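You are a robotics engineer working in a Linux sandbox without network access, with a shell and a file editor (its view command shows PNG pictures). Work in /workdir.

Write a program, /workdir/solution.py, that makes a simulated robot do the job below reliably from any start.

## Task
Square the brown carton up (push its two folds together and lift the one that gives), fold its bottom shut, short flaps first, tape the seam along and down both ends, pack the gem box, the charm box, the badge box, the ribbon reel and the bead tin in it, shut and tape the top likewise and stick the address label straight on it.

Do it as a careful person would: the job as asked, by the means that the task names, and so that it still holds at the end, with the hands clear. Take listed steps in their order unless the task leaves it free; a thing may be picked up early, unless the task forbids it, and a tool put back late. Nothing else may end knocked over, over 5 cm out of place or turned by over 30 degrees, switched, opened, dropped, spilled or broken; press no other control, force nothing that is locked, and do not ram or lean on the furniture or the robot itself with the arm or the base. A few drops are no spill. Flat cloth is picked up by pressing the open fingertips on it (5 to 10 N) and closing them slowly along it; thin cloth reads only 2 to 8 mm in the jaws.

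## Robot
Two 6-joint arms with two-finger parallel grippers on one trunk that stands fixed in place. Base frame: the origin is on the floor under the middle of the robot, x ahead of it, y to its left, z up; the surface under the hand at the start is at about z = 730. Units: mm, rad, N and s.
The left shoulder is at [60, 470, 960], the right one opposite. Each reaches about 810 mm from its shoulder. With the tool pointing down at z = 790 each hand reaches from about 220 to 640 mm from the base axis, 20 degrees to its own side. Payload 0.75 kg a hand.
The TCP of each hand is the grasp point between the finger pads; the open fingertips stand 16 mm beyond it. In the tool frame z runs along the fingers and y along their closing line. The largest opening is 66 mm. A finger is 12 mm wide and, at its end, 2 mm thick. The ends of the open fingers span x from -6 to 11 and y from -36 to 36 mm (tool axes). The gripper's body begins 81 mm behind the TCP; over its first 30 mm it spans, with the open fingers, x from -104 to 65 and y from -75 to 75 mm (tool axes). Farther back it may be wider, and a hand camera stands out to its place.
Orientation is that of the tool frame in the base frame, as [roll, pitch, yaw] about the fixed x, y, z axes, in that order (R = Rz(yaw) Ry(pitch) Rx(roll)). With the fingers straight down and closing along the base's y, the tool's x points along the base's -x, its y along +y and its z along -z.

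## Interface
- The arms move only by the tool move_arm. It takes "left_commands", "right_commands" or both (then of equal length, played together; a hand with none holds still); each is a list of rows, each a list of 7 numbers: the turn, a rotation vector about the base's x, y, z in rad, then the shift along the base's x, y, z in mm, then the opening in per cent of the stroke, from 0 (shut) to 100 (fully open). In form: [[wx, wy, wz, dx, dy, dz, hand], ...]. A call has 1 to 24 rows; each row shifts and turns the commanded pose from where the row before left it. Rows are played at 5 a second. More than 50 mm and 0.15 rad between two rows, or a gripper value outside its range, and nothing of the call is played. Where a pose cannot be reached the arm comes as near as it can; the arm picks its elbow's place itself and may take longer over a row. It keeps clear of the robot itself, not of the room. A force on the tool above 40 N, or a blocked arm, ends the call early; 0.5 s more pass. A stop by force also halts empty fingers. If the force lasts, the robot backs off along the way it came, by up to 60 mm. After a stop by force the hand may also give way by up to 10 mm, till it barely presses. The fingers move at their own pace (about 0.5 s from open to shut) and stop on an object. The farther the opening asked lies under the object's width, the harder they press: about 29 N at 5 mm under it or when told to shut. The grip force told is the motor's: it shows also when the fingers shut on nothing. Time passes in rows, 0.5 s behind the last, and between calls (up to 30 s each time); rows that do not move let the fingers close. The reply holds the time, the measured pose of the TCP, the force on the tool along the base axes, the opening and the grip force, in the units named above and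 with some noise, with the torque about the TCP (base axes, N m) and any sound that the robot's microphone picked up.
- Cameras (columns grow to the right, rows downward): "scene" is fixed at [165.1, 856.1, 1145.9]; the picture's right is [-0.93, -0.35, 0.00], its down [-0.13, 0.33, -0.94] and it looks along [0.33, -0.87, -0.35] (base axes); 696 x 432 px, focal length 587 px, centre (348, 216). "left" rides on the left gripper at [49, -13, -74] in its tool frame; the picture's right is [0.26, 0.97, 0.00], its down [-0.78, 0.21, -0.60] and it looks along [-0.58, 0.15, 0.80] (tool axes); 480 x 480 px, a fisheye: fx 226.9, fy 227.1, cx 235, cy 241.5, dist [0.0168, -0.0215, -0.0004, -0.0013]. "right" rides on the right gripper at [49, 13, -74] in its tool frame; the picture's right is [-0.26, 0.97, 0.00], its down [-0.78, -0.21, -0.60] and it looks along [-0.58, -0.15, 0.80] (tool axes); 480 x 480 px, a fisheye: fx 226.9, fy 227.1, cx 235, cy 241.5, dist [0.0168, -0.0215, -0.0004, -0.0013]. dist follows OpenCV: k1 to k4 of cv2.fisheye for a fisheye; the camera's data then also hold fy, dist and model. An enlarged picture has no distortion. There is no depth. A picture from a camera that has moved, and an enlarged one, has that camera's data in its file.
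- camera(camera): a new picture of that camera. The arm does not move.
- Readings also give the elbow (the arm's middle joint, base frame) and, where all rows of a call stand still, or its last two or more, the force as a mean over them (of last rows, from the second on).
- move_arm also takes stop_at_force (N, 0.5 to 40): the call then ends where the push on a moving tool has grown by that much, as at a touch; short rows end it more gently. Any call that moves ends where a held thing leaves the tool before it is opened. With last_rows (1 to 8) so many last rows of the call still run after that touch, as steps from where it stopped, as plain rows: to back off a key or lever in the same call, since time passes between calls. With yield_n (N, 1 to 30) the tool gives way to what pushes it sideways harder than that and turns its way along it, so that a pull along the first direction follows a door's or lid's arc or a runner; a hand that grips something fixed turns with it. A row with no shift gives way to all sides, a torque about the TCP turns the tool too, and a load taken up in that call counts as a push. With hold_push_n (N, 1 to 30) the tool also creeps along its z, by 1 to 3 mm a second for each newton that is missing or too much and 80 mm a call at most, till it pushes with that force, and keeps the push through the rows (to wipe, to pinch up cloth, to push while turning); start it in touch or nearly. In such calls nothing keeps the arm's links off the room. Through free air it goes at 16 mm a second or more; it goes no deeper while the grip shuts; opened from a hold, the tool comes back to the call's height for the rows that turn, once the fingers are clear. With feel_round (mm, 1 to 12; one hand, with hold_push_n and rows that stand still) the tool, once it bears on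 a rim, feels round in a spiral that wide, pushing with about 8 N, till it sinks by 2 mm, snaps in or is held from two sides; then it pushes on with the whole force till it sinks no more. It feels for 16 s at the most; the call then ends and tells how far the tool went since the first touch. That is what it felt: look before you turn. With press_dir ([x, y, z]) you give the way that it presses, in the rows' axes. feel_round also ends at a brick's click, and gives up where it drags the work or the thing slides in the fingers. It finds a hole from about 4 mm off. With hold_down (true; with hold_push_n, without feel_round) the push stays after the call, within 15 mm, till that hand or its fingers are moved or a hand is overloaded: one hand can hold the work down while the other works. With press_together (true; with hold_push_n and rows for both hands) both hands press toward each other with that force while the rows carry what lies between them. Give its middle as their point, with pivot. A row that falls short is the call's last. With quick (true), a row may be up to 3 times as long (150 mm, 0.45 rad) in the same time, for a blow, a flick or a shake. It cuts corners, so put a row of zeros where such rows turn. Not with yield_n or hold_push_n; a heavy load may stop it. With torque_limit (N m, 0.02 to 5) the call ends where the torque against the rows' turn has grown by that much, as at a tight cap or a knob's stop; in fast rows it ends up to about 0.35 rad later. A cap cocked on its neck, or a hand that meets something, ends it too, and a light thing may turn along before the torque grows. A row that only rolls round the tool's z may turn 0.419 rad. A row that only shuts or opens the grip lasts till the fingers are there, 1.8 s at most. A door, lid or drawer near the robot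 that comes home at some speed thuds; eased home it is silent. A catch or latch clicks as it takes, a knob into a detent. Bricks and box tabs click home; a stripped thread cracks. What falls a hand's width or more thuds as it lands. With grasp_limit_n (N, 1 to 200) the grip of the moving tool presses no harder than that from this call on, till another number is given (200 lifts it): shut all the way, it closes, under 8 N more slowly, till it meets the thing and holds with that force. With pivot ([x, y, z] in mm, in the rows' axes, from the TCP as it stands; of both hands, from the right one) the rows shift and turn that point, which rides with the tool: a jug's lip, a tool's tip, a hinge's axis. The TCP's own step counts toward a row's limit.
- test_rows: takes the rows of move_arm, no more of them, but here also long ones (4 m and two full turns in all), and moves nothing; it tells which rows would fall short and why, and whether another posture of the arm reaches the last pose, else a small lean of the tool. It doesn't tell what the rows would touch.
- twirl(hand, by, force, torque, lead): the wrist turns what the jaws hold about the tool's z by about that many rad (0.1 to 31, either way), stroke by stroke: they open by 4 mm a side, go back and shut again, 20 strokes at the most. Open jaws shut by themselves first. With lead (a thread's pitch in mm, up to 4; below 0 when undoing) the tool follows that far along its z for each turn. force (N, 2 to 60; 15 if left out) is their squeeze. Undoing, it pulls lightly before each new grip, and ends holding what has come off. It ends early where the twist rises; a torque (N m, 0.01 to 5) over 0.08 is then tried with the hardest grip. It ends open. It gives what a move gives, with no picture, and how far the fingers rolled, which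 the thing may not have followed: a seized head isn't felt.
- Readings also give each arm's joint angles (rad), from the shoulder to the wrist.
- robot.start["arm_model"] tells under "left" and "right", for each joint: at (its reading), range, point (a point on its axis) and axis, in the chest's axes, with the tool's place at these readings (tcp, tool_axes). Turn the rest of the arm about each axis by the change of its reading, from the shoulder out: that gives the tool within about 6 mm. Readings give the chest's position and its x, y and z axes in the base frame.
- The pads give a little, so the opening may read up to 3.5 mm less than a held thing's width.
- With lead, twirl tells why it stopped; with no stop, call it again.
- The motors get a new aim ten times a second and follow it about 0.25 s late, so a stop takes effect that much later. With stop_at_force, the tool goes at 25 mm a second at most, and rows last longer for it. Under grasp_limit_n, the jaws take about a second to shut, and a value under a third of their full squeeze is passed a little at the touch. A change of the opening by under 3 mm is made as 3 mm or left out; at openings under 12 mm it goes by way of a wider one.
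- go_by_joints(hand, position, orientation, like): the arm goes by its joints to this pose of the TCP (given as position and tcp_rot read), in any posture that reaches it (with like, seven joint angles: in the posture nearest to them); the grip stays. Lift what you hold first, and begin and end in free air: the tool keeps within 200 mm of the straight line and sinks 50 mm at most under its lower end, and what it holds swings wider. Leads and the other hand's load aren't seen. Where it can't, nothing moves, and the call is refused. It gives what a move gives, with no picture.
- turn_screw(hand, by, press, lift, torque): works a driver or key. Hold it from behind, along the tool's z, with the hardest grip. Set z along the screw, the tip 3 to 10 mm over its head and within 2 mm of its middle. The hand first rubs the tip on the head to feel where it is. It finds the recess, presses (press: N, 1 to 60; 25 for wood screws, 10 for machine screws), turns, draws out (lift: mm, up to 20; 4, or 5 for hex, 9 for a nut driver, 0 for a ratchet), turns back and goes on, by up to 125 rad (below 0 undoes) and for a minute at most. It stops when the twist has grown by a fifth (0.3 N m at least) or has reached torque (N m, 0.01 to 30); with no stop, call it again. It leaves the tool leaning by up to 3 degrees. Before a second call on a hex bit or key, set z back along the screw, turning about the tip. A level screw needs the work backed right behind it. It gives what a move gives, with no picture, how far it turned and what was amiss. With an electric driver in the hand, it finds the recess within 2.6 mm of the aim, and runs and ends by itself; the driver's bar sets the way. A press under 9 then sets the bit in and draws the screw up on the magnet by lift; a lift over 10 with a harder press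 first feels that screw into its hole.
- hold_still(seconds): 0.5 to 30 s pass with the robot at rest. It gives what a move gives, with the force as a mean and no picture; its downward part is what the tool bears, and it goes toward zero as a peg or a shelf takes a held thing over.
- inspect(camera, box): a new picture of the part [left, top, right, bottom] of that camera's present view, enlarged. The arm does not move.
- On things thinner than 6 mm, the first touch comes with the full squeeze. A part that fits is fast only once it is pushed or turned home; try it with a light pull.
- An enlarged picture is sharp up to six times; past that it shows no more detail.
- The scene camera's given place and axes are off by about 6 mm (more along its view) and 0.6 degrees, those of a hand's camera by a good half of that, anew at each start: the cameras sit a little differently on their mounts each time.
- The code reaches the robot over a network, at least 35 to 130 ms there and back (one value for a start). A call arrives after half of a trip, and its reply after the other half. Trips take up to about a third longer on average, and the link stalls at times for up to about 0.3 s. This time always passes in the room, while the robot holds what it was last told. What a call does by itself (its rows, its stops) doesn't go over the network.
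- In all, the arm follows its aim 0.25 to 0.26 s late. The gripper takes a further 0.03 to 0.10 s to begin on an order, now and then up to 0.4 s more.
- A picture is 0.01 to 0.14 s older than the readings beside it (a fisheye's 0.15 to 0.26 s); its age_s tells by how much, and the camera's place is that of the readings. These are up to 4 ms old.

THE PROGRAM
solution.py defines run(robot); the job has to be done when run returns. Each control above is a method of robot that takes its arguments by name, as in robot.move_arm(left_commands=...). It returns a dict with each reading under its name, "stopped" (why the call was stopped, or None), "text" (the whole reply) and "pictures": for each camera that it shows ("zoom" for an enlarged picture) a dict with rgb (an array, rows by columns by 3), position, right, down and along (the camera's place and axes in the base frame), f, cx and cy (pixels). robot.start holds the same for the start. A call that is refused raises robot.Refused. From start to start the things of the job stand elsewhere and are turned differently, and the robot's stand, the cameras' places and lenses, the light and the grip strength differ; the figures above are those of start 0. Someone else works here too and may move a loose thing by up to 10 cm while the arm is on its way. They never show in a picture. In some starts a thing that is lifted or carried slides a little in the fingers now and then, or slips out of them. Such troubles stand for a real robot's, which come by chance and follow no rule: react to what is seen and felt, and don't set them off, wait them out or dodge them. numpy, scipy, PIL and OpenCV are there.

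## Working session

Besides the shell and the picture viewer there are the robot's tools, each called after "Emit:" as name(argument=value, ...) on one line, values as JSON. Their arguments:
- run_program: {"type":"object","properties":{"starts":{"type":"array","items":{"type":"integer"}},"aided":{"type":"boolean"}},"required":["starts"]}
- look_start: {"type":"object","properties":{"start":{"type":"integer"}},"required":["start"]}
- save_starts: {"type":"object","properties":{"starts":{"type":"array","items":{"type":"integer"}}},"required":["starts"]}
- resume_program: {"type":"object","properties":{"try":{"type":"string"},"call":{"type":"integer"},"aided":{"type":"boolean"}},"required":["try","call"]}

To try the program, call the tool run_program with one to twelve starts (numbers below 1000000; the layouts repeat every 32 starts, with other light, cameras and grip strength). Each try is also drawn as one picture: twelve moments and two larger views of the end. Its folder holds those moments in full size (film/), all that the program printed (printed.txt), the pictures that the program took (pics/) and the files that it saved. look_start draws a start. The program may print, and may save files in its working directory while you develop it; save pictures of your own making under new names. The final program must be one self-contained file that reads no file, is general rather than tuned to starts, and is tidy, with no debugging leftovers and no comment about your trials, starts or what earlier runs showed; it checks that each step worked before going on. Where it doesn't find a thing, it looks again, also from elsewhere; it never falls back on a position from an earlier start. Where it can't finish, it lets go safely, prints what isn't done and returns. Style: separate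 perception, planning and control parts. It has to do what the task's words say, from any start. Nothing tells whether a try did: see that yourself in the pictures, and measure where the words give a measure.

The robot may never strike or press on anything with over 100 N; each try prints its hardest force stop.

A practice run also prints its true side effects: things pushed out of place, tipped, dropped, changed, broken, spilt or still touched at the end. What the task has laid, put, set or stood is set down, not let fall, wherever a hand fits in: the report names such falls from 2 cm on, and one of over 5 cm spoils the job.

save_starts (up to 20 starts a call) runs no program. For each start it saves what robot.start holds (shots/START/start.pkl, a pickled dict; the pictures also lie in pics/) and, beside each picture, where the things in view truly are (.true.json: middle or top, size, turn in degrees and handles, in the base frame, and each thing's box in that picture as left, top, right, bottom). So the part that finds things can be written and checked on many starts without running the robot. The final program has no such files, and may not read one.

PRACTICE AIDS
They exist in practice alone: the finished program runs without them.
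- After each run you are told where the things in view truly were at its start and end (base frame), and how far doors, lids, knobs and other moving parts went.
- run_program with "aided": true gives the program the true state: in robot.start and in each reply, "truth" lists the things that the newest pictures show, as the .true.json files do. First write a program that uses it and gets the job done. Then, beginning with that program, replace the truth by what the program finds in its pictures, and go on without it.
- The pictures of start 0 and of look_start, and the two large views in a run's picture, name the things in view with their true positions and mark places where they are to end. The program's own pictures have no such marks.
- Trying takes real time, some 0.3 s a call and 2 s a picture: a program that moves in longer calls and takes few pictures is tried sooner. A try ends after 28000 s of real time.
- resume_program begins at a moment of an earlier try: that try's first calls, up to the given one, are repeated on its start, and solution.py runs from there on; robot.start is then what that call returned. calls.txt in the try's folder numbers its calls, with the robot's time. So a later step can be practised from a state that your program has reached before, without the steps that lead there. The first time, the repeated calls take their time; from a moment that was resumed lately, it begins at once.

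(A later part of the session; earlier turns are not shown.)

View /tmp/m102.png

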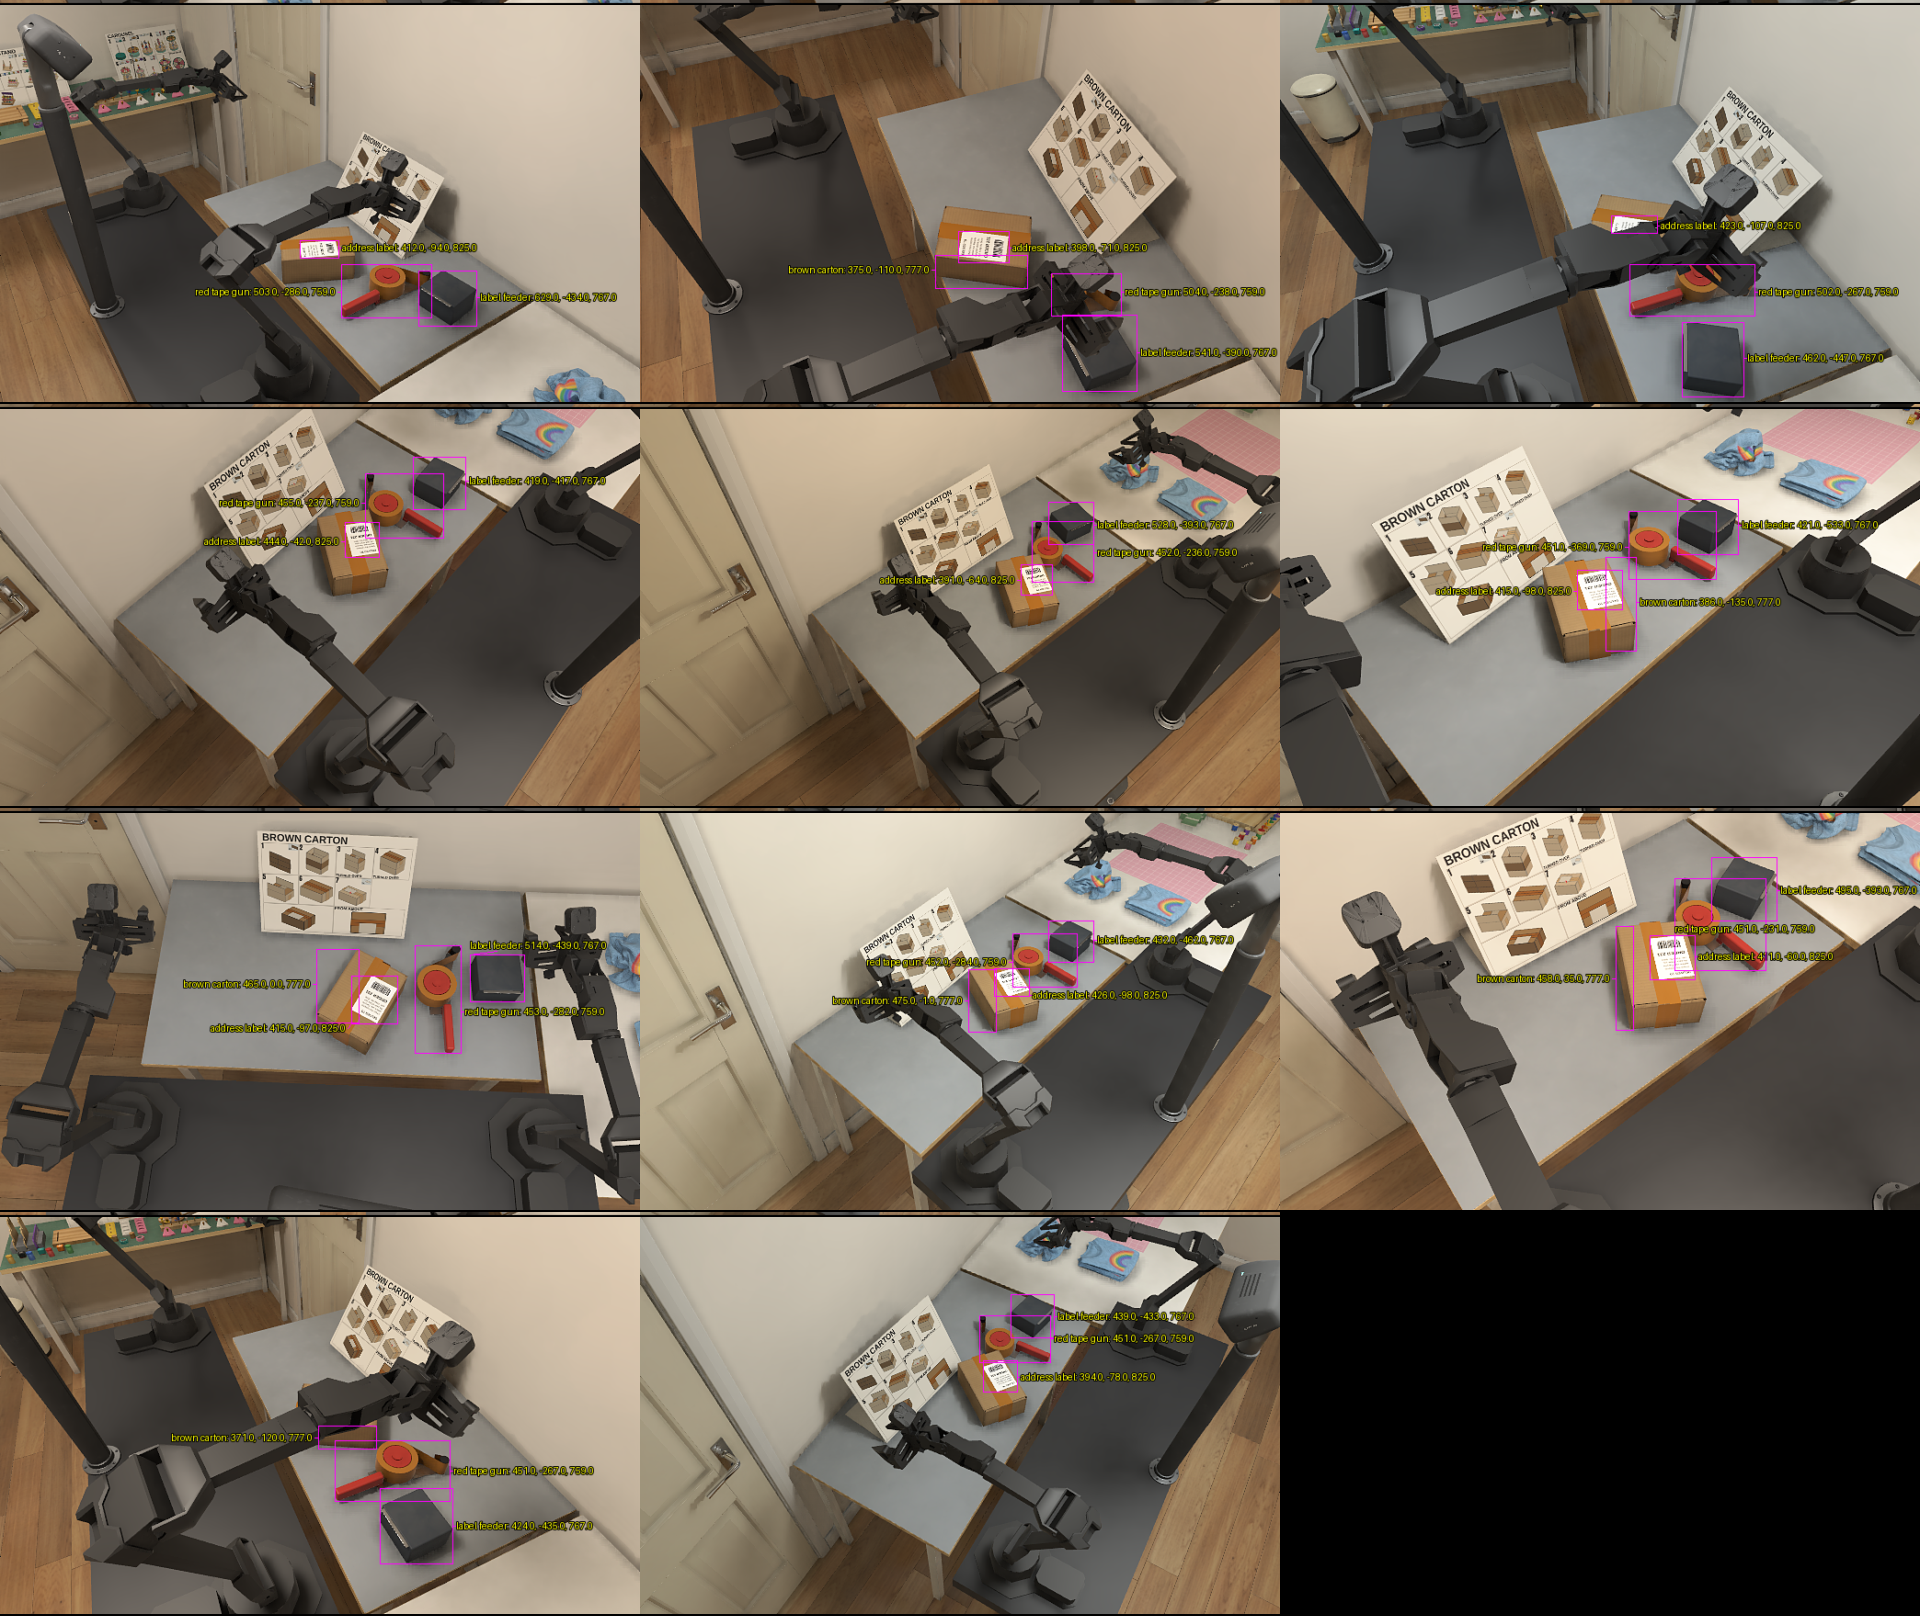

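Emit:
run_program(starts=[228,224,225,227,230,231,234,235,236,237,241,243], aided=false)

```text
start 228: the program ran to its end; ended at 1296 s after 765 calls; force stops 0; side effects: none; picture: runs/105_start228/film.png
truly, at the start (base frame, mm): brown carton middle [427.0, 111.0, 732.0], turned -94.0 degrees; gem box middle [463.0, 371.0, 744.0], turned 110.0 degrees; brown carton inside top [387.0, 113.0, 808.0], turned -94.0 degrees; charm box middle [310.0, 347.0, 745.0], turned -115.0 degrees; badge box middle [704.0, 374.0, 742.0], turned 48.0 degrees; ribbon reel middle [297.0, 439.0, 744.0], turned 98.0 degrees; bead tin middle [558.0, 297.0, 743.0], turned 119.0 degrees; address label middle [407.0, -413.0, 805.0], turned -87.0 degrees; brown carton left bottom flap middle [349.0, 151.0, 738.0], turned to 0.0 degrees (shut 90.0, open 0.0); brown carton back bottom flap middle [333.0, -34.0, 741.0], turned to 0.0 degrees (shut 90.0, open 0.0); brown carton left wall middle [429.0, 146.0, 738.0], turned to 2.0 degrees (shut 90.0, open 0.0); brown carton right bottom flap middle [335.0, -69.0, 734.0], turned to -0.0 degrees (shut 90.0, open 0.0); brown carton back wall middle [417.0, -39.0, 741.0], turned to 178.0 degrees (shut 90.0, open 0.0); brown carton front bottom flap middle [343.0, 116.0, 732.0], turned to 0.0 degrees (shut 90.0, open 0.0); brown carton right wall middle [415.0, -74.0, 734.0], turned to 2.0 degrees (shut 90.0, open 0.0); brown carton left top flap middle [509.0, 140.0, 738.0], turned to 0.0 degrees (shut 90.0, open 0.0)
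truly, at the end (base frame, mm): brown carton middle [391.0, -87.0, 777.0], turned 149.0 degrees; address label middle [417.0, -51.0, 825.0], turned 60.0 degrees; label feeder middle [433.0, -412.0, 767.0], turned -87.0 degrees; red tape gun middle [454.0, -235.0, 759.0], turned 1.0 degrees
truly, parts that move: brown carton left bottom flap turns from 90 (shut) to 0 (open) degrees: 0 at the start, -5.5 to 158 on the way, 89.7 at the end; brown carton back bottom flap turns from 90 (shut) to 0 (open) degrees: 0 at the start, -12.8 to 90.5 on the way, 90 at the end; brown carton left wall turns from 90 (shut) to 0 (open) degrees: 2 at the start, 2 to 102.1 on the way, 92.1 at the end; brown carton right bottom flap turns from 90 (shut) to 0 (open) degrees: -0 at the start, -1.5 to 157.7 on the way, 89.7 at the end; brown carton back wall turns from 90 (shut) to 0 (open) degrees: 178 at the start, 45.4 to 178 on the way, 87.9 at the end; brown carton front bottom flap turns from 90 (shut) to 0 (open) degrees: 0 at the start, -1.8 to 90.5 on the way, 90 at the end; brown carton right wall turns from 90 (shut) to 0 (open) degrees: 2 at the start, 2 to 134.6 on the way, 92.1 at the end; brown carton left top flap turns from 90 (shut) to 0 (open) degrees: 0 at the start, 0 to 155.7 on the way, 90 at the end
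a move ended early; backing off

start 224: the program ran to its end; ended at 1106 s after 694 calls; force stops 0; side effects: none; picture: runs/105_start224/film.png
truly, at the start (base frame, mm): brown carton middle [394.0, 4.0, 732.0], turned -70.0 degrees; gem box middle [522.0, 226.0, 744.0], turned -125.0 degrees; brown carton inside top [357.0, -10.0, 808.0], turned -70.0 degrees; charm box middle [405.0, 206.0, 745.0], turned -165.0 degrees; badge box middle [530.0, 390.0, 742.0], turned 77.0 degrees; ribbon reel middle [418.0, 303.0, 744.0], turned 28.0 degrees; bead tin middle [630.0, 352.0, 743.0], turned -41.0 degrees; address label middle [528.0, -499.0, 805.0], turned -85.0 degrees; brown carton back bottom flap middle [366.0, -166.0, 741.0], turned to 0.0 degrees (shut 90.0, open 0.0); brown carton front bottom flap middle [315.0, -25.0, 732.0], turned to 0.0 degrees (shut 90.0, open 0.0); brown carton left bottom flap middle [307.0, 10.0, 738.0], turned to 0.0 degrees (shut 90.0, open 0.0); brown carton back wall middle [445.0, -138.0, 741.0], turned to 178.0 degrees (shut 90.0, open 0.0); brown carton left wall middle [383.0, 37.0, 738.0], turned to 2.0 degrees (shut 90.0, open 0.0); brown carton back top flap middle [524.0, -110.0, 741.0], turned to 0.0 degrees (shut 90.0, open 0.0); brown carton front top flap middle [473.0, 32.0, 732.0], turned to 0.0 degrees (shut 90.0, open 0.0); brown carton left top flap middle [458.0, 63.0, 738.0], turned to 0.0 degrees (shut 90.0, open 0.0)
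truly, at the end (base frame, mm): brown carton middle [454.0, -10.0, 777.0], turned -29.0 degrees; address label middle [399.0, -106.0, 825.0], turned 61.0 degrees; label feeder middle [554.0, -497.0, 767.0], turned -85.0 degrees; red tape gun middle [507.0, -331.0, 759.0], turned 2.0 degrees
truly, parts that move: brown carton back bottom flap turns from 90 (shut) to 0 (open) degrees: 0 at the start, -1.6 to 90.3 on the way, 90 at the end; brown carton front bottom flap turns from 90 (shut) to 0 (open) degrees: 0 at the start, -0.9 to 90.4 on the way, 90 at the end; brown carton left bottom flap turns from 90 (shut) to 0 (open) degrees: 0 at the start, 0 to 154.6 on the way, 89.7 at the end; brown carton back wall turns from 90 (shut) to 0 (open) degrees: 178 at the start, 45.7 to 178 on the way, 87.7 at the end; brown carton left wall turns from 90 (shut) to 0 (open) degrees: 2 at the start, 2 to 134.3 on the way, 92.3 at the end; brown carton back top flap turns from 90 (shut) to 0 (open) degrees: 0 at the start, -1.8 to 90.4 on the way, 90.3 at the end; brown carton front top flap turns from 90 (shut) to 0 (open) degrees: 0 at the start, 0 to 90.4 on the way, 90.2 at the end; brown carton left top flap turns from 90 (shut) to 0 (open) degrees: 0 at the start, 0 to 154.5 on the way, 90 at the end

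start 225: the program ran to its end; ended at 1145 s after 700 calls; force stops 0; side effects: none; picture: runs/105_start225/film.png
truly, at the start (base frame, mm): brown carton middle [460.0, 80.0, 732.0], turned -90.0 degrees; gem box middle [380.0, 421.0, 744.0], turned -55.0 degrees; brown carton inside top [420.0, 80.0, 808.0], turned -90.0 degrees; charm box middle [486.0, 463.0, 745.0], turned 130.0 degrees; badge box middle [359.0, 238.0, 742.0], turned -20.0 degrees; ribbon reel middle [455.0, 284.0, 744.0], turned 162.0 degrees; bead tin middle [622.0, 427.0, 743.0], turned 68.0 degrees; address label middle [515.0, -440.0, 805.0], turned -90.0 degrees; brown carton back bottom flap middle [376.0, -70.0, 741.0], turned to 0.0 degrees (shut 90.0, open 0.0); brown carton front bottom flap middle [376.0, 80.0, 732.0], turned to 0.0 degrees (shut 90.0, open 0.0); brown carton back wall middle [460.0, -70.0, 741.0], turned to 178.0 degrees (shut 90.0, open 0.0); brown carton left bottom flap middle [380.0, 115.0, 738.0], turned to 0.0 degrees (shut 90.0, open 0.0); brown carton left wall middle [460.0, 115.0, 738.0], turned to 2.0 degrees (shut 90.0, open 0.0); brown carton back top flap middle [544.0, -70.0, 741.0], turned to 0.0 degrees (shut 90.0, open 0.0); brown carton front top flap middle [544.0, 80.0, 732.0], turned to 0.0 degrees (shut 90.0, open 0.0); brown carton left top flap middle [540.0, 115.0, 738.0], turned to 0.0 degrees (shut 90.0, open 0.0)
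truly, at the end (base frame, mm): brown carton middle [460.0, 4.0, 777.0], turned -32.0 degrees; address label middle [409.0, -90.0, 825.0], turned 59.0 degrees; label feeder middle [541.0, -440.0, 767.0], turned -90.0 degrees; red tape gun middle [503.0, -281.0, 759.0], turned 1.0 degrees
truly, parts that move: brown carton back bottom flap turns from 90 (shut) to 0 (open) degrees: 0 at the start, -2.2 to 90.3 on the way, 90 at the end; brown carton front bottom flap turns from 90 (shut) to 0 (open) degrees: 0 at the start, -1.5 to 90.4 on the way, 90 at the end; brown carton back wall turns from 90 (shut) to 0 (open) degrees: 178 at the start, 45.2 to 178 on the way, 90.8 at the end; brown carton left bottom flap turns from 90 (shut) to 0 (open) degrees: 0 at the start, 0 to 155 on the way, 89.7 at the end; brown carton left wall turns from 90 (shut) to 0 (open) degrees: 2 at the start, 2 to 95.5 on the way, 89.2 at the end; brown carton back top flap turns from 90 (shut) to 0 (open) degrees: 0 at the start, -2 to 90.4 on the way, 90.3 at the end; brown carton front top flap turns from 90 (shut) to 0 (open) degrees: 0 at the start, 0 to 90.4 on the way, 90.2 at the end; brown carton left top flap turns from 90 (shut) to 0 (open) degrees: 0 at the start, 0 to 153.4 on the way, 90 at the end

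start 227: the program ran to its end; ended at 1224 s after 758 calls; force stops 0; side effects: none; picture: runs/105_start227/film.png
truly, at the start (base frame, mm): brown carton middle [384.0, 59.0, 732.0], turned -96.0 degrees; gem box middle [659.0, 331.0, 744.0], turned 94.0 degrees; brown carton inside top [345.0, 63.0, 808.0], turned -96.0 degrees; charm box middle [564.0, 140.0, 745.0], turned -97.0 degrees; badge box middle [390.0, 361.0, 742.0], turned 51.0 degrees; ribbon reel middle [526.0, 383.0, 744.0], turned -166.0 degrees; bead tin middle [419.0, 257.0, 743.0], turned -93.0 degrees; address label middle [586.0, -508.0, 805.0], turned -66.0 degrees; brown carton back wall middle [369.0, -91.0, 741.0], turned to 178.0 degrees (shut 90.0, open 0.0); brown carton back bottom flap middle [285.0, -82.0, 741.0], turned to 0.0 degrees (shut 90.0, open 0.0); brown carton back top flap middle [452.0, -99.0, 741.0], turned to 0.0 degrees (shut 90.0, open 0.0); brown carton front bottom flap middle [301.0, 67.0, 732.0], turned to 0.0 degrees (shut 90.0, open 0.0); brown carton left wall middle [388.0, 93.0, 738.0], turned to 2.0 degrees (shut 90.0, open 0.0); brown carton left bottom flap middle [308.0, 102.0, 738.0], turned to 0.0 degrees (shut 90.0, open 0.0); brown carton front top flap middle [468.0, 50.0, 732.0], turned to 0.0 degrees (shut 90.0, open 0.0); brown carton left top flap middle [467.0, 85.0, 738.0], turned to 0.0 degrees (shut 90.0, open 0.0)
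truly, at the end (base frame, mm): brown carton middle [483.0, -7.0, 777.0], turned -26.0 degrees; address label middle [431.0, -107.0, 825.0], turned 64.0 degrees; red tape gun middle [451.0, -333.0, 759.0], turned 1.0 degrees; label feeder middle [610.0, -498.0, 767.0], turned -66.0 degrees; brown carton back top flap middle [426.0, -108.0, 823.0], turned to 90.3 degrees (shut 90.0, open 0.0)
truly, parts that move: brown carton back wall turns from 90 (shut) to 0 (open) degrees: 178 at the start, 46.3 to 178 on the way, 87.7 at the end; brown carton back bottom flap turns from 90 (shut) to 0 (open) degrees: 0 at the start, -2.4 to 90.4 on the way, 90 at the end; brown carton back top flap turns from 90 (shut) to 0 (open) degrees: 0 at the start, -1.8 to 90.5 on the way, 90.3 at the end; brown carton front bottom flap turns from 90 (shut) to 0 (open) degrees: 0 at the start, -2.1 to 90.4 on the way, 90 at the end; brown carton left wall turns from 90 (shut) to 0 (open) degrees: 2 at the start, 2 to 133.7 on the way, 92.3 at the end; brown carton left bottom flap turns from 90 (shut) to 0 (open) degrees: 0 at the start, 0 to 159 on the way, 89.7 at the end; brown carton front top flap turns from 90 (shut) to 0 (open) degrees: 0 at the start, 0 to 90.4 on the way, 90.2 at the end; brown carton left top flap turns from 90 (shut) to 0 (open) degrees: 0 at the start, 0 to 154.9 on the way, 90 at the end

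start 230: the program ran to its end; ended at 1402 s after 948 calls; force stops 1, the hardest at 40 N; side effects: none; picture: runs/105_start230/film.png
truly, at the start (base frame, mm): brown carton middle [410.0, 80.0, 732.0], turned -90.0 degrees; gem box middle [299.0, 367.0, 744.0], turned -98.0 degrees; brown carton inside top [370.0, 80.0, 808.0], turned -90.0 degrees; charm box middle [442.0, 356.0, 745.0], turned -160.0 degrees; badge box middle [472.0, 459.0, 742.0], turned -96.0 degrees; ribbon reel middle [456.0, 235.0, 744.0], turned 127.0 degrees; bead tin middle [530.0, 365.0, 743.0], turned -54.0 degrees; address label middle [465.0, -440.0, 805.0], turned -90.0 degrees; brown carton back bottom flap middle [326.0, -70.0, 741.0], turned to 0.0 degrees (shut 90.0, open 0.0); brown carton back wall middle [410.0, -70.0, 741.0], turned to 178.0 degrees (shut 90.0, open 0.0); brown carton front bottom flap middle [326.0, 80.0, 732.0], turned to 0.0 degrees (shut 90.0, open 0.0); brown carton left bottom flap middle [330.0, 115.0, 738.0], turned to 0.0 degrees (shut 90.0, open 0.0); brown carton left wall middle [410.0, 115.0, 738.0], turned to 2.0 degrees (shut 90.0, open 0.0); brown carton back top flap middle [494.0, -70.0, 741.0], turned to 0.0 degrees (shut 90.0, open 0.0); brown carton front top flap middle [494.0, 80.0, 732.0], turned to 0.0 degrees (shut 90.0, open 0.0); brown carton left top flap middle [490.0, 115.0, 738.0], turned to 0.0 degrees (shut 90.0, open 0.0)
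truly, at the end (base frame, mm): brown carton middle [486.0, -1.0, 777.0], turned -39.0 degrees; gem box middle [467.0, -60.0, 750.0], turned -129.0 degrees; charm box middle [417.0, -77.0, 779.0], turned 50.0 degrees; bead tin middle [470.0, -27.0, 775.0], turned 6.0 degrees; address label middle [465.0, -440.0, 805.0], turned -90.0 degrees; label feeder middle [491.0, -440.0, 767.0], turned -90.0 degrees
truly, parts that move: brown carton back bottom flap turns from 90 (shut) to 0 (open) degrees: 0 at the start, -1.6 to 90.3 on the way, 90 at the end; brown carton back wall turns from 90 (shut) to 0 (open) degrees: 178 at the start, 46 to 178 on the way, 87.9 at the end; brown carton front bottom flap turns from 90 (shut) to 0 (open) degrees: 0 at the start, -1.5 to 90.4 on the way, 90 at the end; brown carton left bottom flap turns from 90 (shut) to 0 (open) degrees: 0 at the start, 0 to 157 on the way, 89.7 at the end; brown carton left wall turns from 90 (shut) to 0 (open) degrees: 2 at the start, 2 to 134 on the way, 92.1 at the end; brown carton back top flap turns from 90 (shut) to 0 (open) degrees: 0 at the start, -2.1 to 90.4 on the way, 53.3 at the end; brown carton front top flap turns from 90 (shut) to 0 (open) degrees: 0 at the start, 0 to 90.4 on the way, 53.3 at the end; brown carton left top flap turns from 90 (shut) to 0 (open) degrees: 0 at the start, 0 to 154.6 on the way, 89.2 at the end
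the tape gun sits askew in the fingers; backing off
a long flap has come up; backing off
the tape gun is nowhere to be seen; backing off
the tape gun is nowhere to be seen; backing off
the tape gun is nowhere to be seen; backing off
the tape gun is nowhere to be seen; backing off
the tape gun is nowhere to be seen; backing off
the tape gun is nowhere to be seen; backing off
the tape gun is nowhere to be seen; backing off
the tape gun is nowhere to be seen; backing off
the tape gun is nowhere to be seen; backing off
the tape gun is nowhere to be seen; backing off
Giving up (the tape gun is nowhere to be seen). Not done: shutting and taping its top, sticking the label on

start 231: the program ran to its end; ended at 1168 s after 697 calls; force stops 0; side effects: none; picture: runs/105_start231/film.png
truly, at the start (base frame, mm): brown carton middle [415.0, 16.0, 732.0], turned -104.0 degrees; gem box middle [396.0, 229.0, 744.0], turned -23.0 degrees; brown carton inside top [377.0, 26.0, 808.0], turned -104.0 degrees; charm box middle [651.0, 185.0, 745.0], turned 30.0 degrees; badge box middle [577.0, 360.0, 742.0], turned 158.0 degrees; ribbon reel middle [338.0, 322.0, 744.0], turned 28.0 degrees; bead tin middle [498.0, 260.0, 743.0], turned 176.0 degrees; address label middle [564.0, -559.0, 805.0], turned -68.0 degrees; brown carton back bottom flap middle [298.0, -110.0, 741.0], turned to 0.0 degrees (shut 90.0, open 0.0); brown carton back wall middle [380.0, -129.0, 741.0], turned to 178.0 degrees (shut 90.0, open 0.0); brown carton back top flap middle [461.0, -149.0, 741.0], turned to 0.0 degrees (shut 90.0, open 0.0); brown carton front bottom flap middle [334.0, 36.0, 732.0], turned to 0.0 degrees (shut 90.0, open 0.0); brown carton left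 bottom flap middle [346.0, 69.0, 738.0], turned to 0.0 degrees (shut 90.0, open 0.0); brown carton left wall middle [423.0, 50.0, 738.0], turned to 2.0 degrees (shut 90.0, open 0.0); brown carton front top flap middle [497.0, -3.0, 732.0], turned to 0.0 degrees (shut 90.0, open 0.0); brown carton left top flap middle [501.0, 32.0, 738.0], turned to 0.0 degrees (shut 90.0, open 0.0)
truly, at the end (base frame, mm): brown carton middle [454.0, -3.0, 777.0], turned -25.0 degrees; address label middle [412.0, -105.0, 825.0], turned 65.0 degrees; red tape gun middle [451.0, -385.0, 759.0], turned 1.0 degrees; label feeder middle [588.0, -550.0, 767.0], turned -68.0 degrees
truly, parts that move: brown carton back bottom flap turns from 90 (shut) to 0 (open) degrees: 0 at the start, -2 to 90.4 on the way, 90 at the end; brown carton back wall turns from 90 (shut) to 0 (open) degrees: 178 at the start, 45.3 to 178 on the way, 90.7 at the end; brown carton back top flap turns from 90 (shut) to 0 (open) degrees: 0 at the start, -2.4 to 90.4 on the way, 90.3 at the end; brown carton front bottom flap turns from 90 (shut) to 0 (open) degrees: 0 at the start, -1.5 to 90.4 on the way, 90 at the end; brown carton left bottom flap turns from 90 (shut) to 0 (open) degrees: 0 at the start, 0 to 153.8 on the way, 89.7 at the end; brown carton left wall turns from 90 (shut) to 0 (open) degrees: 2 at the start, 2 to 134.7 on the way, 89.3 at the end; brown carton front top flap turns from 90 (shut) to 0 (open) degrees: 0 at the start, 0 to 90.4 on the way, 90.2 at the end; brown carton left top flap turns from 90 (shut) to 0 (open) degrees: 0 at the start, 0 to 157.7 on the way, 90 at the end

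start 234: the program ran to its end; ended at 871 s after 503 calls; force stops 0; side effects: none; picture: runs/105_start234/film.png
truly, at the start (base frame, mm): brown carton middle [441.0, 167.0, 732.0], turned -91.0 degrees; gem box middle [373.0, 451.0, 744.0], turned 99.0 degrees; brown carton inside top [401.0, 168.0, 808.0], turned -91.0 degrees; charm box middle [493.0, 551.0, 745.0], turned -12.0 degrees; badge box middle [591.0, 493.0, 742.0], turned -174.0 degrees; ribbon reel middle [337.0, 330.0, 744.0], turned -76.0 degrees; bead tin middle [476.0, 433.0, 743.0], turned -14.0 degrees; address label middle [505.0, -348.0, 805.0], turned -72.0 degrees; brown carton back bottom flap middle [353.0, 19.0, 741.0], turned to 0.0 degrees (shut 90.0, open 0.0); brown carton front bottom flap middle [357.0, 169.0, 732.0], turned to 0.0 degrees (shut 90.0, open 0.0); brown carton back wall middle [437.0, 17.0, 741.0], turned to 178.0 degrees (shut 90.0, open 0.0); brown carton left bottom flap middle [362.0, 204.0, 738.0], turned to 0.0 degrees (shut 90.0, open 0.0); brown carton left wall middle [442.0, 202.0, 738.0], turned to 2.0 degrees (shut 90.0, open 0.0); brown carton back top flap middle [521.0, 15.0, 741.0], turned to 0.0 degrees (shut 90.0, open 0.0); brown carton front top flap middle [524.0, 165.0, 732.0], turned to 0.0 degrees (shut 90.0, open 0.0); brown carton left top flap middle [521.0, 200.0, 738.0], turned to 0.0 degrees (shut 90.0, open 0.0)
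truly, at the end (base frame, mm): brown carton middle [301.0, -61.0, 851.0], turned -26.0 degrees; gem box middle [373.0, 451.0, 744.0], turned 99.0 degrees; brown carton inside top [334.0, 8.0, 891.0], turned -26.0 degrees; charm box middle [493.0, 551.0, 745.0], turned -12.0 degrees; badge box middle [591.0, 493.0, 742.0], turned -174.0 degrees; ribbon reel middle [337.0, 330.0, 744.0], turned -76.0 degrees; bead tin middle [476.0, 433.0, 743.0], turned -14.0 degrees; address label middle [505.0, -348.0, 805.0], turned -72.0 degrees
truly, parts that move: brown carton back bottom flap turns from 90 (shut) to 0 (open) degrees: 0 at the start, 0 to 91.8 on the way, 58.4 at the end; brown carton front bottom flap turns from 90 (shut) to 0 (open) degrees: 0 at the start, -2 to 91.8 on the way, 55.7 at the end; brown carton back wall turns from 90 (shut) to 0 (open) degrees: 178 at the start, 46.3 to 178 on the way, 90.2 at the end; brown carton left bottom flap turns from 90 (shut) to 0 (open) degrees: 0 at the start, -0.3 to 134.7 on the way, 87.5 at the end; brown carton left wall turns from 90 (shut) to 0 (open) degrees: 2 at the start, 2 to 92.8 on the way, 89.8 at the end; brown carton back top flap turns from 90 (shut) to 0 (open) degrees: 0 at the start, -5.3 to 1.4 on the way, -0.4 at the end; brown carton front top flap turns from 90 (shut) to 0 (open) degrees: 0 at the start, -6.9 to 3.1 on the way, 2 at the end; brown carton left top flap turns from 90 (shut) to 0 (open) degrees: 0 at the start, 0 to 0 on the way, -0 at the end
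the tape gun has caught; backing off
a long flap has come up; backing off
the tape gun has caught; backing off
the tape gun has caught; backing off
Giving up (the tape gun has caught). Not done: shutting and taping its bottom, turning it over, packing it, shutting and taping its top, sticking the label on

start 235: the program ran to its end; ended at 1144 s after 687 calls; force stops 0; side effects: none; picture: runs/105_start235/film.png
truly, at the start (base frame, mm): gem box middle [385.0, 216.0, 744.0], turned 175.0 degrees; brown carton inside top [455.0, 30.0, 808.0], turned -93.0 degrees; charm box middle [494.0, 231.0, 745.0], turned 77.0 degrees; badge box middle [403.0, 356.0, 742.0], turned 177.0 degrees; ribbon reel middle [588.0, 197.0, 744.0], turned -126.0 degrees; bead tin middle [618.0, 304.0, 743.0], turned -9.0 degrees; address label middle [571.0, -505.0, 805.0], turned -79.0 degrees; brown carton back bottom flap middle [403.0, -117.0, 741.0], turned to 0.0 degrees (shut 90.0, open 0.0); brown carton front bottom flap middle [411.0, 32.0, 732.0], turned to 0.0 degrees (shut 90.0, open 0.0); brown carton left bottom flap middle [417.0, 67.0, 738.0], turned to 0.0 degrees (shut 90.0, open 0.0); brown carton back wall middle [487.0, -122.0, 741.0], turned to 178.0 degrees (shut 90.0, open 0.0); brown carton left wall middle [497.0, 63.0, 738.0], turned to 2.0 degrees (shut 90.0, open 0.0); brown carton back top flap middle [571.0, -126.0, 741.0], turned to 0.0 degrees (shut 90.0, open 0.0); brown carton front top flap middle [579.0, 23.0, 732.0], turned to 0.0 degrees (shut 90.0, open 0.0); brown carton left top flap middle [576.0, 59.0, 738.0], turned to 0.0 degrees (shut 90.0, open 0.0); red tape gun middle [499.0, -331.0, 759.0], turned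 2.0 degrees
truly, at the end (base frame, mm): brown carton middle [460.0, -3.0, 777.0], turned -31.0 degrees; address label middle [404.0, -98.0, 825.0], turned 59.0 degrees; red tape gun middle [505.0, -334.0, 759.0], turned 1.0 degrees; label feeder middle [597.0, -500.0, 767.0], turned -79.0 degrees
truly, parts that move: brown carton back bottom flap turns from 90 (shut) to 0 (open) degrees: 0 at the start, -1.8 to 90.4 on the way, 90 at the end; brown carton front bottom flap turns from 90 (shut) to 0 (open) degrees: 0 at the start, -1.5 to 90.4 on the way, 90 at the end; brown carton left bottom flap turns from 90 (shut) to 0 (open) degrees: 0 at the start, 0 to 156.9 on the way, 89.7 at the end; brown carton back wall turns from 90 (shut) to 0 (open) degrees: 178 at the start, 47.4 to 178 on the way, 88 at the end; brown carton left wall turns from 90 (shut) to 0 (open) degrees: 2 at the start, 2 to 132.6 on the way, 92 at the end; brown carton back top flap turns from 90 (shut) to 0 (open) degrees: 0 at the start, -2.1 to 90.4 on the way, 90.3 at the end; brown carton front top flap turns from 90 (shut) to 0 (open) degrees: 0 at the start, 0 to 90.4 on the way, 90.2 at the end; brown carton left top flap turns from 90 (shut) to 0 (open) degrees: 0 at the start, 0 to 155.5 on the way, 90 at the end

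start 236: the program ran to its end; ended at 1188 s after 742 calls; force stops 0; side effects: none; picture: runs/105_start236/film.png
truly, at the start (base frame, mm): brown carton middle [385.0, 105.0, 732.0], turned -90.0 degrees; gem box middle [451.0, 353.0, 744.0], turned 0.0 degrees; brown carton inside top [345.0, 105.0, 808.0], turned -90.0 degrees; charm box middle [318.0, 367.0, 745.0], turned -172.0 degrees; badge box middle [319.0, 457.0, 742.0], turned 173.0 degrees; ribbon reel middle [573.0, 270.0, 744.0], turned -140.0 degrees; bead tin middle [436.0, 457.0, 743.0], turned -86.0 degrees; address label middle [563.0, -411.0, 805.0], turned -61.0 degrees; brown carton back bottom flap middle [302.0, -45.0, 741.0], turned to 0.0 degrees (shut 90.0, open 0.0); brown carton back wall middle [385.0, -45.0, 741.0], turned to 178.0 degrees (shut 90.0, open 0.0); brown carton front bottom flap middle [301.0, 105.0, 732.0], turned to 0.0 degrees (shut 90.0, open 0.0); brown carton left bottom flap middle [305.0, 140.0, 738.0], turned to 0.0 degrees (shut 90.0, open 0.0); brown carton left wall middle [385.0, 140.0, 738.0], turned to 2.0 degrees (shut 90.0, open 0.0); brown carton back top flap middle [469.0, -45.0, 741.0], turned to 0.0 degrees (shut 90.0, open 0.0); brown carton front top flap middle [469.0, 105.0, 732.0], turned to 0.0 degrees (shut 90.0, open 0.0); brown carton left top flap middle [465.0, 140.0, 738.0], turned to 0.0 degrees (shut 90.0, open 0.0)
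truly, at the end (base frame, mm): brown carton middle [390.0, -83.0, 777.0], turned 148.0 degrees; address label middle [416.0, -47.0, 825.0], turned 58.0 degrees; label feeder middle [586.0, -398.0, 767.0], turned -61.0 degrees; red tape gun middle [453.0, -232.0, 759.0], turned 1.0 degrees
truly, parts that move: brown carton back bottom flap turns from 90 (shut) to 0 (open) degrees: 0 at the start, -1.9 to 90.4 on the way, 90 at the end; brown carton back wall turns from 90 (shut) to 0 (open) degrees: 178 at the start, 46.4 to 178 on the way, 91.4 at the end; brown carton front bottom flap turns from 90 (shut) to 0 (open) degrees: 0 at the start, -1.6 to 90.5 on the way, 90 at the end; brown carton left bottom flap turns from 90 (shut) to 0 (open) degrees: 0 at the start, 0 to 155.8 on the way, 89.7 at the end; brown carton left wall turns from 90 (shut) to 0 (open) degrees: 2 at the start, 2 to 133.6 on the way, 88.6 at the end; brown carton back top flap turns from 90 (shut) to 0 (open) degrees: 0 at the start, -3 to 90.4 on the way, 90.2 at the end; brown carton front top flap turns from 90 (shut) to 0 (open) degrees: 0 at the start, 0 to 90.4 on the way, 90.3 at the end; brown carton left top flap turns from 90 (shut) to 0 (open) degrees: 0 at the start, 0 to 158.1 on the way, 90.8 at the end
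the charm box is not where it was; backing off

start 237: the program ran to its end; ended at 1158 s after 692 calls; force stops 0; side effects: none; picture: runs/105_start237/film.png
truly, at the start (base frame, mm): brown carton middle [446.0, 95.0, 732.0], turned -92.0 degrees; gem box middle [553.0, 309.0, 744.0], turned -119.0 degrees; brown carton inside top [407.0, 97.0, 808.0], turned -92.0 degrees; charm box middle [381.0, 313.0, 745.0], turned 71.0 degrees; badge box middle [408.0, 404.0, 742.0], turned 171.0 degrees; ribbon reel middle [428.0, 500.0, 744.0], turned 73.0 degrees; bead tin middle [657.0, 392.0, 743.0], turned 46.0 degrees; address label middle [517.0, -406.0, 805.0], turned -89.0 degrees; brown carton back bottom flap middle [358.0, -52.0, 741.0], turned to 0.0 degrees (shut 90.0, open 0.0); brown carton front bottom flap middle [362.0, 98.0, 732.0], turned to 0.0 degrees (shut 90.0, open 0.0); brown carton left bottom flap middle [367.0, 133.0, 738.0], turned to 0.0 degrees (shut 90.0, open 0.0); brown carton back wall middle [441.0, -54.0, 741.0], turned to 178.0 degrees (shut 90.0, open 0.0); brown carton left wall middle [447.0, 130.0, 738.0], turned to 2.0 degrees (shut 90.0, open 0.0); brown carton back top flap middle [525.0, -57.0, 741.0], turned to 0.0 degrees (shut 90.0, open 0.0); brown carton front top flap middle [530.0, 93.0, 732.0], turned to 0.0 degrees (shut 90.0, open 0.0); brown carton left top flap middle [527.0, 128.0, 738.0], turned to 0.0 degrees (shut 90.0, open 0.0)
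truly, at the end (base frame, mm): brown carton middle [486.0, 3.0, 777.0], turned -29.0 degrees; address label middle [431.0, -94.0, 825.0], turned 61.0 degrees; label feeder middle [543.0, -406.0, 767.0], turned -89.0 degrees; red tape gun middle [550.0, -245.0, 759.0], turned 2.0 degrees
truly, parts that move: brown carton back bottom flap turns from 90 (shut) to 0 (open) degrees: 0 at the start, -2.4 to 90.4 on the way, 90 at the end; brown carton front bottom flap turns from 90 (shut) to 0 (open) degrees: 0 at the start, -2.1 to 90.4 on the way, 90 at the end; brown carton left bottom flap turns from 90 (shut) to 0 (open) degrees: 0 at the start, 0 to 154.8 on the way, 89.7 at the end; brown carton back wall turns from 90 (shut) to 0 (open) degrees: 178 at the start, 46.2 to 178 on the way, 87.7 at the end; brown carton left wall turns from 90 (shut) to 0 (open) degrees: 2 at the start, 2 to 133.8 on the way, 92.3 at the end; brown carton back top flap turns from 90 (shut) to 0 (open) degrees: 0 at the start, -1.9 to 90.5 on the way, 90.3 at the end; brown carton front top flap turns from 90 (shut) to 0 (open) degrees: 0 at the start, 0 to 90.4 on the way, 90.2 at the end; brown carton left top flap turns from 90 (shut) to 0 (open) degrees: 0 at the start, 0 to 154.2 on the way, 90 at the end

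start 241: the program ran to its end; ended at 1070 s after 845 calls; force stops 0; side effects: none; picture: runs/105_start241/film.png
truly, at the start (base frame, mm): brown carton middle [459.0, 4.0, 732.0], turned -82.0 degrees; gem box middle [506.0, 368.0, 744.0], turned -128.0 degrees; brown carton inside top [420.0, -2.0, 808.0], turned -82.0 degrees; charm box middle [377.0, 311.0, 745.0], turned -159.0 degrees; badge box middle [649.0, 259.0, 742.0], turned 90.0 degrees; ribbon reel middle [470.0, 170.0, 744.0], turned -107.0 degrees; bead tin middle [568.0, 231.0, 743.0], turned -24.0 degrees; address label middle [417.0, -503.0, 805.0], turned -86.0 degrees; brown carton left bottom flap middle [375.0, 27.0, 738.0], turned to 0.0 degrees (shut 90.0, open 0.0); brown carton left wall middle [454.0, 39.0, 738.0], turned to 2.0 degrees (shut 90.0, open 0.0); brown carton front bottom flap middle [376.0, -8.0, 732.0], turned to 0.0 degrees (shut 90.0, open 0.0); brown carton back bottom flap middle [398.0, -157.0, 741.0], turned to 0.0 degrees (shut 90.0, open 0.0); brown carton left top flap middle [534.0, 50.0, 738.0], turned to 0.0 degrees (shut 90.0, open 0.0); brown carton back wall middle [481.0, -145.0, 741.0], turned to 178.0 degrees (shut 90.0, open 0.0); brown carton front top flap middle [542.0, 16.0, 732.0], turned to 0.0 degrees (shut 90.0, open 0.0); brown carton back top flap middle [564.0, -133.0, 741.0], turned to 0.0 degrees (shut 90.0, open 0.0)
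truly, at the end (base frame, mm): brown carton middle [382.0, -63.0, 851.0], turned -24.0 degrees; gem box middle [506.0, 368.0, 744.0], turned -128.0 degrees; brown carton inside top [414.0, 7.0, 891.0], turned -24.0 degrees; charm box middle [377.0, 311.0, 745.0], turned -159.0 degrees; badge box middle [649.0, 259.0, 742.0], turned 90.0 degrees; ribbon reel middle [455.0, 186.0, 744.0], turned -126.0 degrees; bead tin middle [568.0, 231.0, 743.0], turned -24.0 degrees; address label middle [417.0, -503.0, 805.0], turned -87.0 degrees; red tape gun middle [417.0, -394.0, 775.0], turned -11.0 degrees; label feeder middle [443.0, -501.0, 767.0], turned -87.0 degrees
truly, parts that move: brown carton left bottom flap turns from 90 (shut) to 0 (open) degrees: 0 at the start, 0 to 153.8 on the way, 88.5 at the end; brown carton left wall turns from 90 (shut) to 0 (open) degrees: 2 at the start, 2 to 134.2 on the way, 91.2 at the end; brown carton front bottom flap turns from 90 (shut) to 0 (open) degrees: 0 at the start, -1.6 to 90.5 on the way, 53.3 at the end; brown carton back bottom flap turns from 90 (shut) to 0 (open) degrees: 0 at the start, -1.7 to 90.4 on the way, 53.2 at the end; brown carton left top flap turns from 90 (shut) to 0 (open) degrees: 0 at the start, 0 to 0.1 on the way, 0.1 at the end; brown carton back wall turns from 90 (shut) to 0 (open) degrees: 178 at the start, 45.8 to 178 on the way, 88.8 at the end; brown carton front top flap turns from 90 (shut) to 0 (open) degrees: 0 at the start, -1.5 to 3.3 on the way, 0.3 at the end; brown carton back top flap turns from 90 (shut) to 0 (open) degrees: 0 at the start, -2.1 to 1.7 on the way, -1 at the end
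the grip was lost; backing off
the tape gun is nowhere to be seen; backing off
the tape gun is nowhere to be seen; backing off
the tape gun is nowhere to be seen; backing off
the tape gun is nowhere to be seen; backing off
the tape gun is nowhere to be seen; backing off
the tape gun is nowhere to be seen; backing off
the tape gun is nowhere to be seen; backing off
the tape gun is nowhere to be seen; backing off
the tape gun is nowhere to be seen; backing off
the tape gun is nowhere to be seen; backing off
the tape gun is nowhere to be seen; backing off
the tape gun is nowhere to be seen; backing off
the tape gun is nowhere to be seen; backing off
the tape gun is nowhere to be seen; backing off
the tape gun is nowhere to be seen; backing off
the tape gun is nowhere to be seen; backing off
the tape gun is nowhere to be seen; backing off
the tape gun is nowhere to be seen; backing off
the tape gun is nowhere to be seen; backing off
Giving up (the tape gun is nowhere to be seen). Not done: shutting and taping its bottom, turning it over, packing it, shutting and taping its top, sticking the label on

start 243: the program ran to its end; ended at 1187 s after 723 calls; force stops 0; side effects: none; picture: runs/105_start243/film.png
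truly, at the start (base frame, mm): brown carton middle [410.0, 130.0, 732.0], turned -90.0 degrees; gem box middle [363.0, 338.0, 744.0], turned -138.0 degrees; brown carton inside top [370.0, 130.0, 808.0], turned -90.0 degrees; charm box middle [323.0, 523.0, 745.0], turned 122.0 degrees; badge box middle [532.0, 503.0, 742.0], turned -162.0 degrees; ribbon reel middle [432.0, 445.0, 744.0], turned 43.0 degrees; bead tin middle [580.0, 166.0, 743.0], turned -35.0 degrees; address label middle [465.0, -390.0, 805.0], turned -90.0 degrees; brown carton back bottom flap middle [326.0, -20.0, 741.0], turned to 0.0 degrees (shut 90.0, open 0.0); brown carton back wall middle [410.0, -20.0, 741.0], turned to 178.0 degrees (shut 90.0, open 0.0); brown carton front bottom flap middle [326.0, 130.0, 732.0], turned to 0.0 degrees (shut 90.0, open 0.0); brown carton left bottom flap middle [330.0, 165.0, 738.0], turned to 0.0 degrees (shut 90.0, open 0.0); brown carton back top flap middle [494.0, -20.0, 741.0], turned to 0.0 degrees (shut 90.0, open 0.0); brown carton left wall middle [410.0, 165.0, 738.0], turned to 2.0 degrees (shut 90.0, open 0.0); brown carton front top flap middle [494.0, 130.0, 732.0], turned to 0.0 degrees (shut 90.0, open 0.0); red tape gun middle [449.0, -231.0, 759.0], turned 2.0 degrees
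truly, at the end (base frame, mm): brown carton middle [463.0, 47.0, 777.0], turned -28.0 degrees; address label middle [413.0, -51.0, 825.0], turned 62.0 degrees; label feeder middle [491.0, -390.0, 767.0], turned -90.0 degrees; red tape gun middle [451.0, -234.0, 759.0], turned 1.0 degrees
truly, parts that move: brown carton back bottom flap turns from 90 (shut) to 0 (open) degrees: 0 at the start, -1.6 to 90.5 on the way, 90 at the end; brown carton back wall turns from 90 (shut) to 0 (open) degrees: 178 at the start, 45.3 to 178 on the way, 89.1 at the end; brown carton front bottom flap turns from 90 (shut) to 0 (open) degrees: 0 at the start, -1.5 to 90.5 on the way, 90 at the end; brown carton left bottom flap turns from 90 (shut) to 0 (open) degrees: 0 at the start, 0 to 155.8 on the way, 89.7 at the end; brown carton back top flap turns from 90 (shut) to 0 (open) degrees: 0 at the start, -2.5 to 90.6 on the way, 90.4 at the end; brown carton left wall turns from 90 (shut) to 0 (open) degrees: 2 at the start, 2 to 95.1 on the way, 90.9 at the end; brown carton front top flap turns from 90 (shut) to 0 (open) degrees: 0 at the start, 0 to 90.6 on the way, 90.4 at the end; brown carton left top flap turns from 90 (shut) to 0 (open) degrees: 0 at the start, 0 to 157.2 on the way, 92 at the end
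```

```bash
cd /workdir; for s in 230 234 241; do echo == $s; ls runs/105_start$s/pics | wc -l; wc -l runs/105_start$s/calls.txt; head -c 600 runs/105_start$s/printed.txt | head -5; done; grep -n "gun" solution.py | head -120
```

```text
== 230
340
948 runs/105_start230/calls.txt
the tape gun sits askew in the fingers; backing off
a long flap has come up; backing off
the tape gun is nowhere to be seen; backing off
the tape gun is nowhere to be seen; backing off
the tape gun is nowhere to be seen; backing off
== 234
146
503 runs/105_start234/calls.txt
the tape gun has caught; backing off
a long flap has come up; backing off
the tape gun has caught; backing off
the tape gun has caught; backing off
Giving up (the tape gun has caught). Not done: shutting and taping its bottom, turning it over, packing it, shutting and taping its top, sticking the label on
== 241
402
845 runs/105_start241/calls.txt
the grip was lost; backing off
the tape gun is nowhere to be seen; backing off
the tape gun is nowhere to be seen; backing off
the tape gun is nowhere to be seen; backing off
the tape gun is nowhere to be seen; backing off
5:the end, each look before they act, check what they did, and are begun anew where something went wrong.
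394:    """The tape gun. Its axes lie in its middle, with x toward its head and z along the axis of its roll.
396:    name, colour, hub, shares = 'tape gun', 'orange', vec(35.5, 9.5, 53), (0.6, 0.35)
500:        self.carton, self.gun, self.label = Carton(), Gun(), Label()
504:        self.loose = [self.carton, self.gun, *self.items, self.label]
1226:    """The shut left hand on the far half of the top, out of the gun's way."""
1231:GUN_TOE = 3.0  # degrees by which the gun turns in the grip when it bears on the carton
1236:    """The hand that holds the gun with the middle of its roller over a place of the seam; it leans otherwise by
1244:# the roller's way: along the seam, above the top, and the gun's lean
1253:    """The right hand's way down to the handle of a gun that lies at G."""
1258:def gun_taking(gun, solids):
1260:    options = [aside for aside in ASIDES if aside not in gun.missed_at[-2:]]
1261:    return choose(options, lambda aside: [margin('right', handle_path(gun.T, aside), solids)], 12)
1264:def gun_place(gun, solids):
1265:    """Where to lay the gun down: at its home, or a little aside where the room is tight."""
1271:    return choose([gun.home @ shift(0, aside, 0) for aside in ASIDES], margins, 12)[0]
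1274:def gun_dragging(gun, G, solids):
1275:    """The way down to any part of the handle that is free, and up from there once the gun has been drawn to G."""
1278:        path = handle_path(gun.T, *grip) + handle_path(G, *grip)[::-1]
1294:    with_gun = np.vstack([hand_points(20), apply(GUN_HELD, points_of(Gun.BODY))])
1295:    yield margin('right', rolling, world.solids(world.carton, world.gun), with_gun)
1297:    yield gun_taking(world.gun, [shut, *world.label.solids()])[1] + 3
1895:        world.gun.home = world.gun.T
2277:def drag_gun(crew, G):
2278:    """Draw the gun along the table to G."""
2279:    gun = crew.world.gun
2280:    path = gun_dragging(gun, G, crew.world.solids(gun))
2287:    gun.put(G)
2288:    crew.find(gun, GUN_OUTLOOK)
2291:def take_gun(crew):
2292:    """Take the gun by its handle. It is lifted in a light grip, so that it droops till the handle rests on the hand."""
2293:    world, arm, gun = crew.world, crew.arm['right'], crew.world.gun
2294:    crew.find(gun, GUN_OUTLOOK)
2295:    solids = world.solids(gun)
2296:    if gap(handle_path(gun.T)[-1], handle_path(gun.home)[-1])[0] > 30:
2297:        if gun_taking(gun, solids)[1] < -3:
2298:            drag_gun(crew, gun_place(gun, solids))
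2299:        elif not gun.astray:
2300:            gun.home = gun.T
2301:    aside = gun_taking(gun, solids)[0]
2302:    path = handle_path(gun.T, aside)
2304:    gun.missed_at += (aside,)
2306:    if crew.update(gun, crew.look('right')) > 8:
2307:        gun.missed_at = ()
2308:        raise Stuck('the tape gun was moved')
2309:    gun.astray = True
2315:    gun.missed_at = ()
2316:    gun.put(gun_place(gun, solids))
2317:    crew.hold('right', gun, GUN_HELD, handle_path(gun.T)[-1], 5.0)
2323:    """Run the gun up the far end, along the seam and down the near end, while the left hand holds the carton."""
2328:    persist(crew, take_gun, sides=('right',))
2331:    held = crew.in_hand('right', world.gun, GUN_HELD)
2338:            raise Stuck('the tape gun has caught')
2373:    world.gun.astray = carton.sure = False
```

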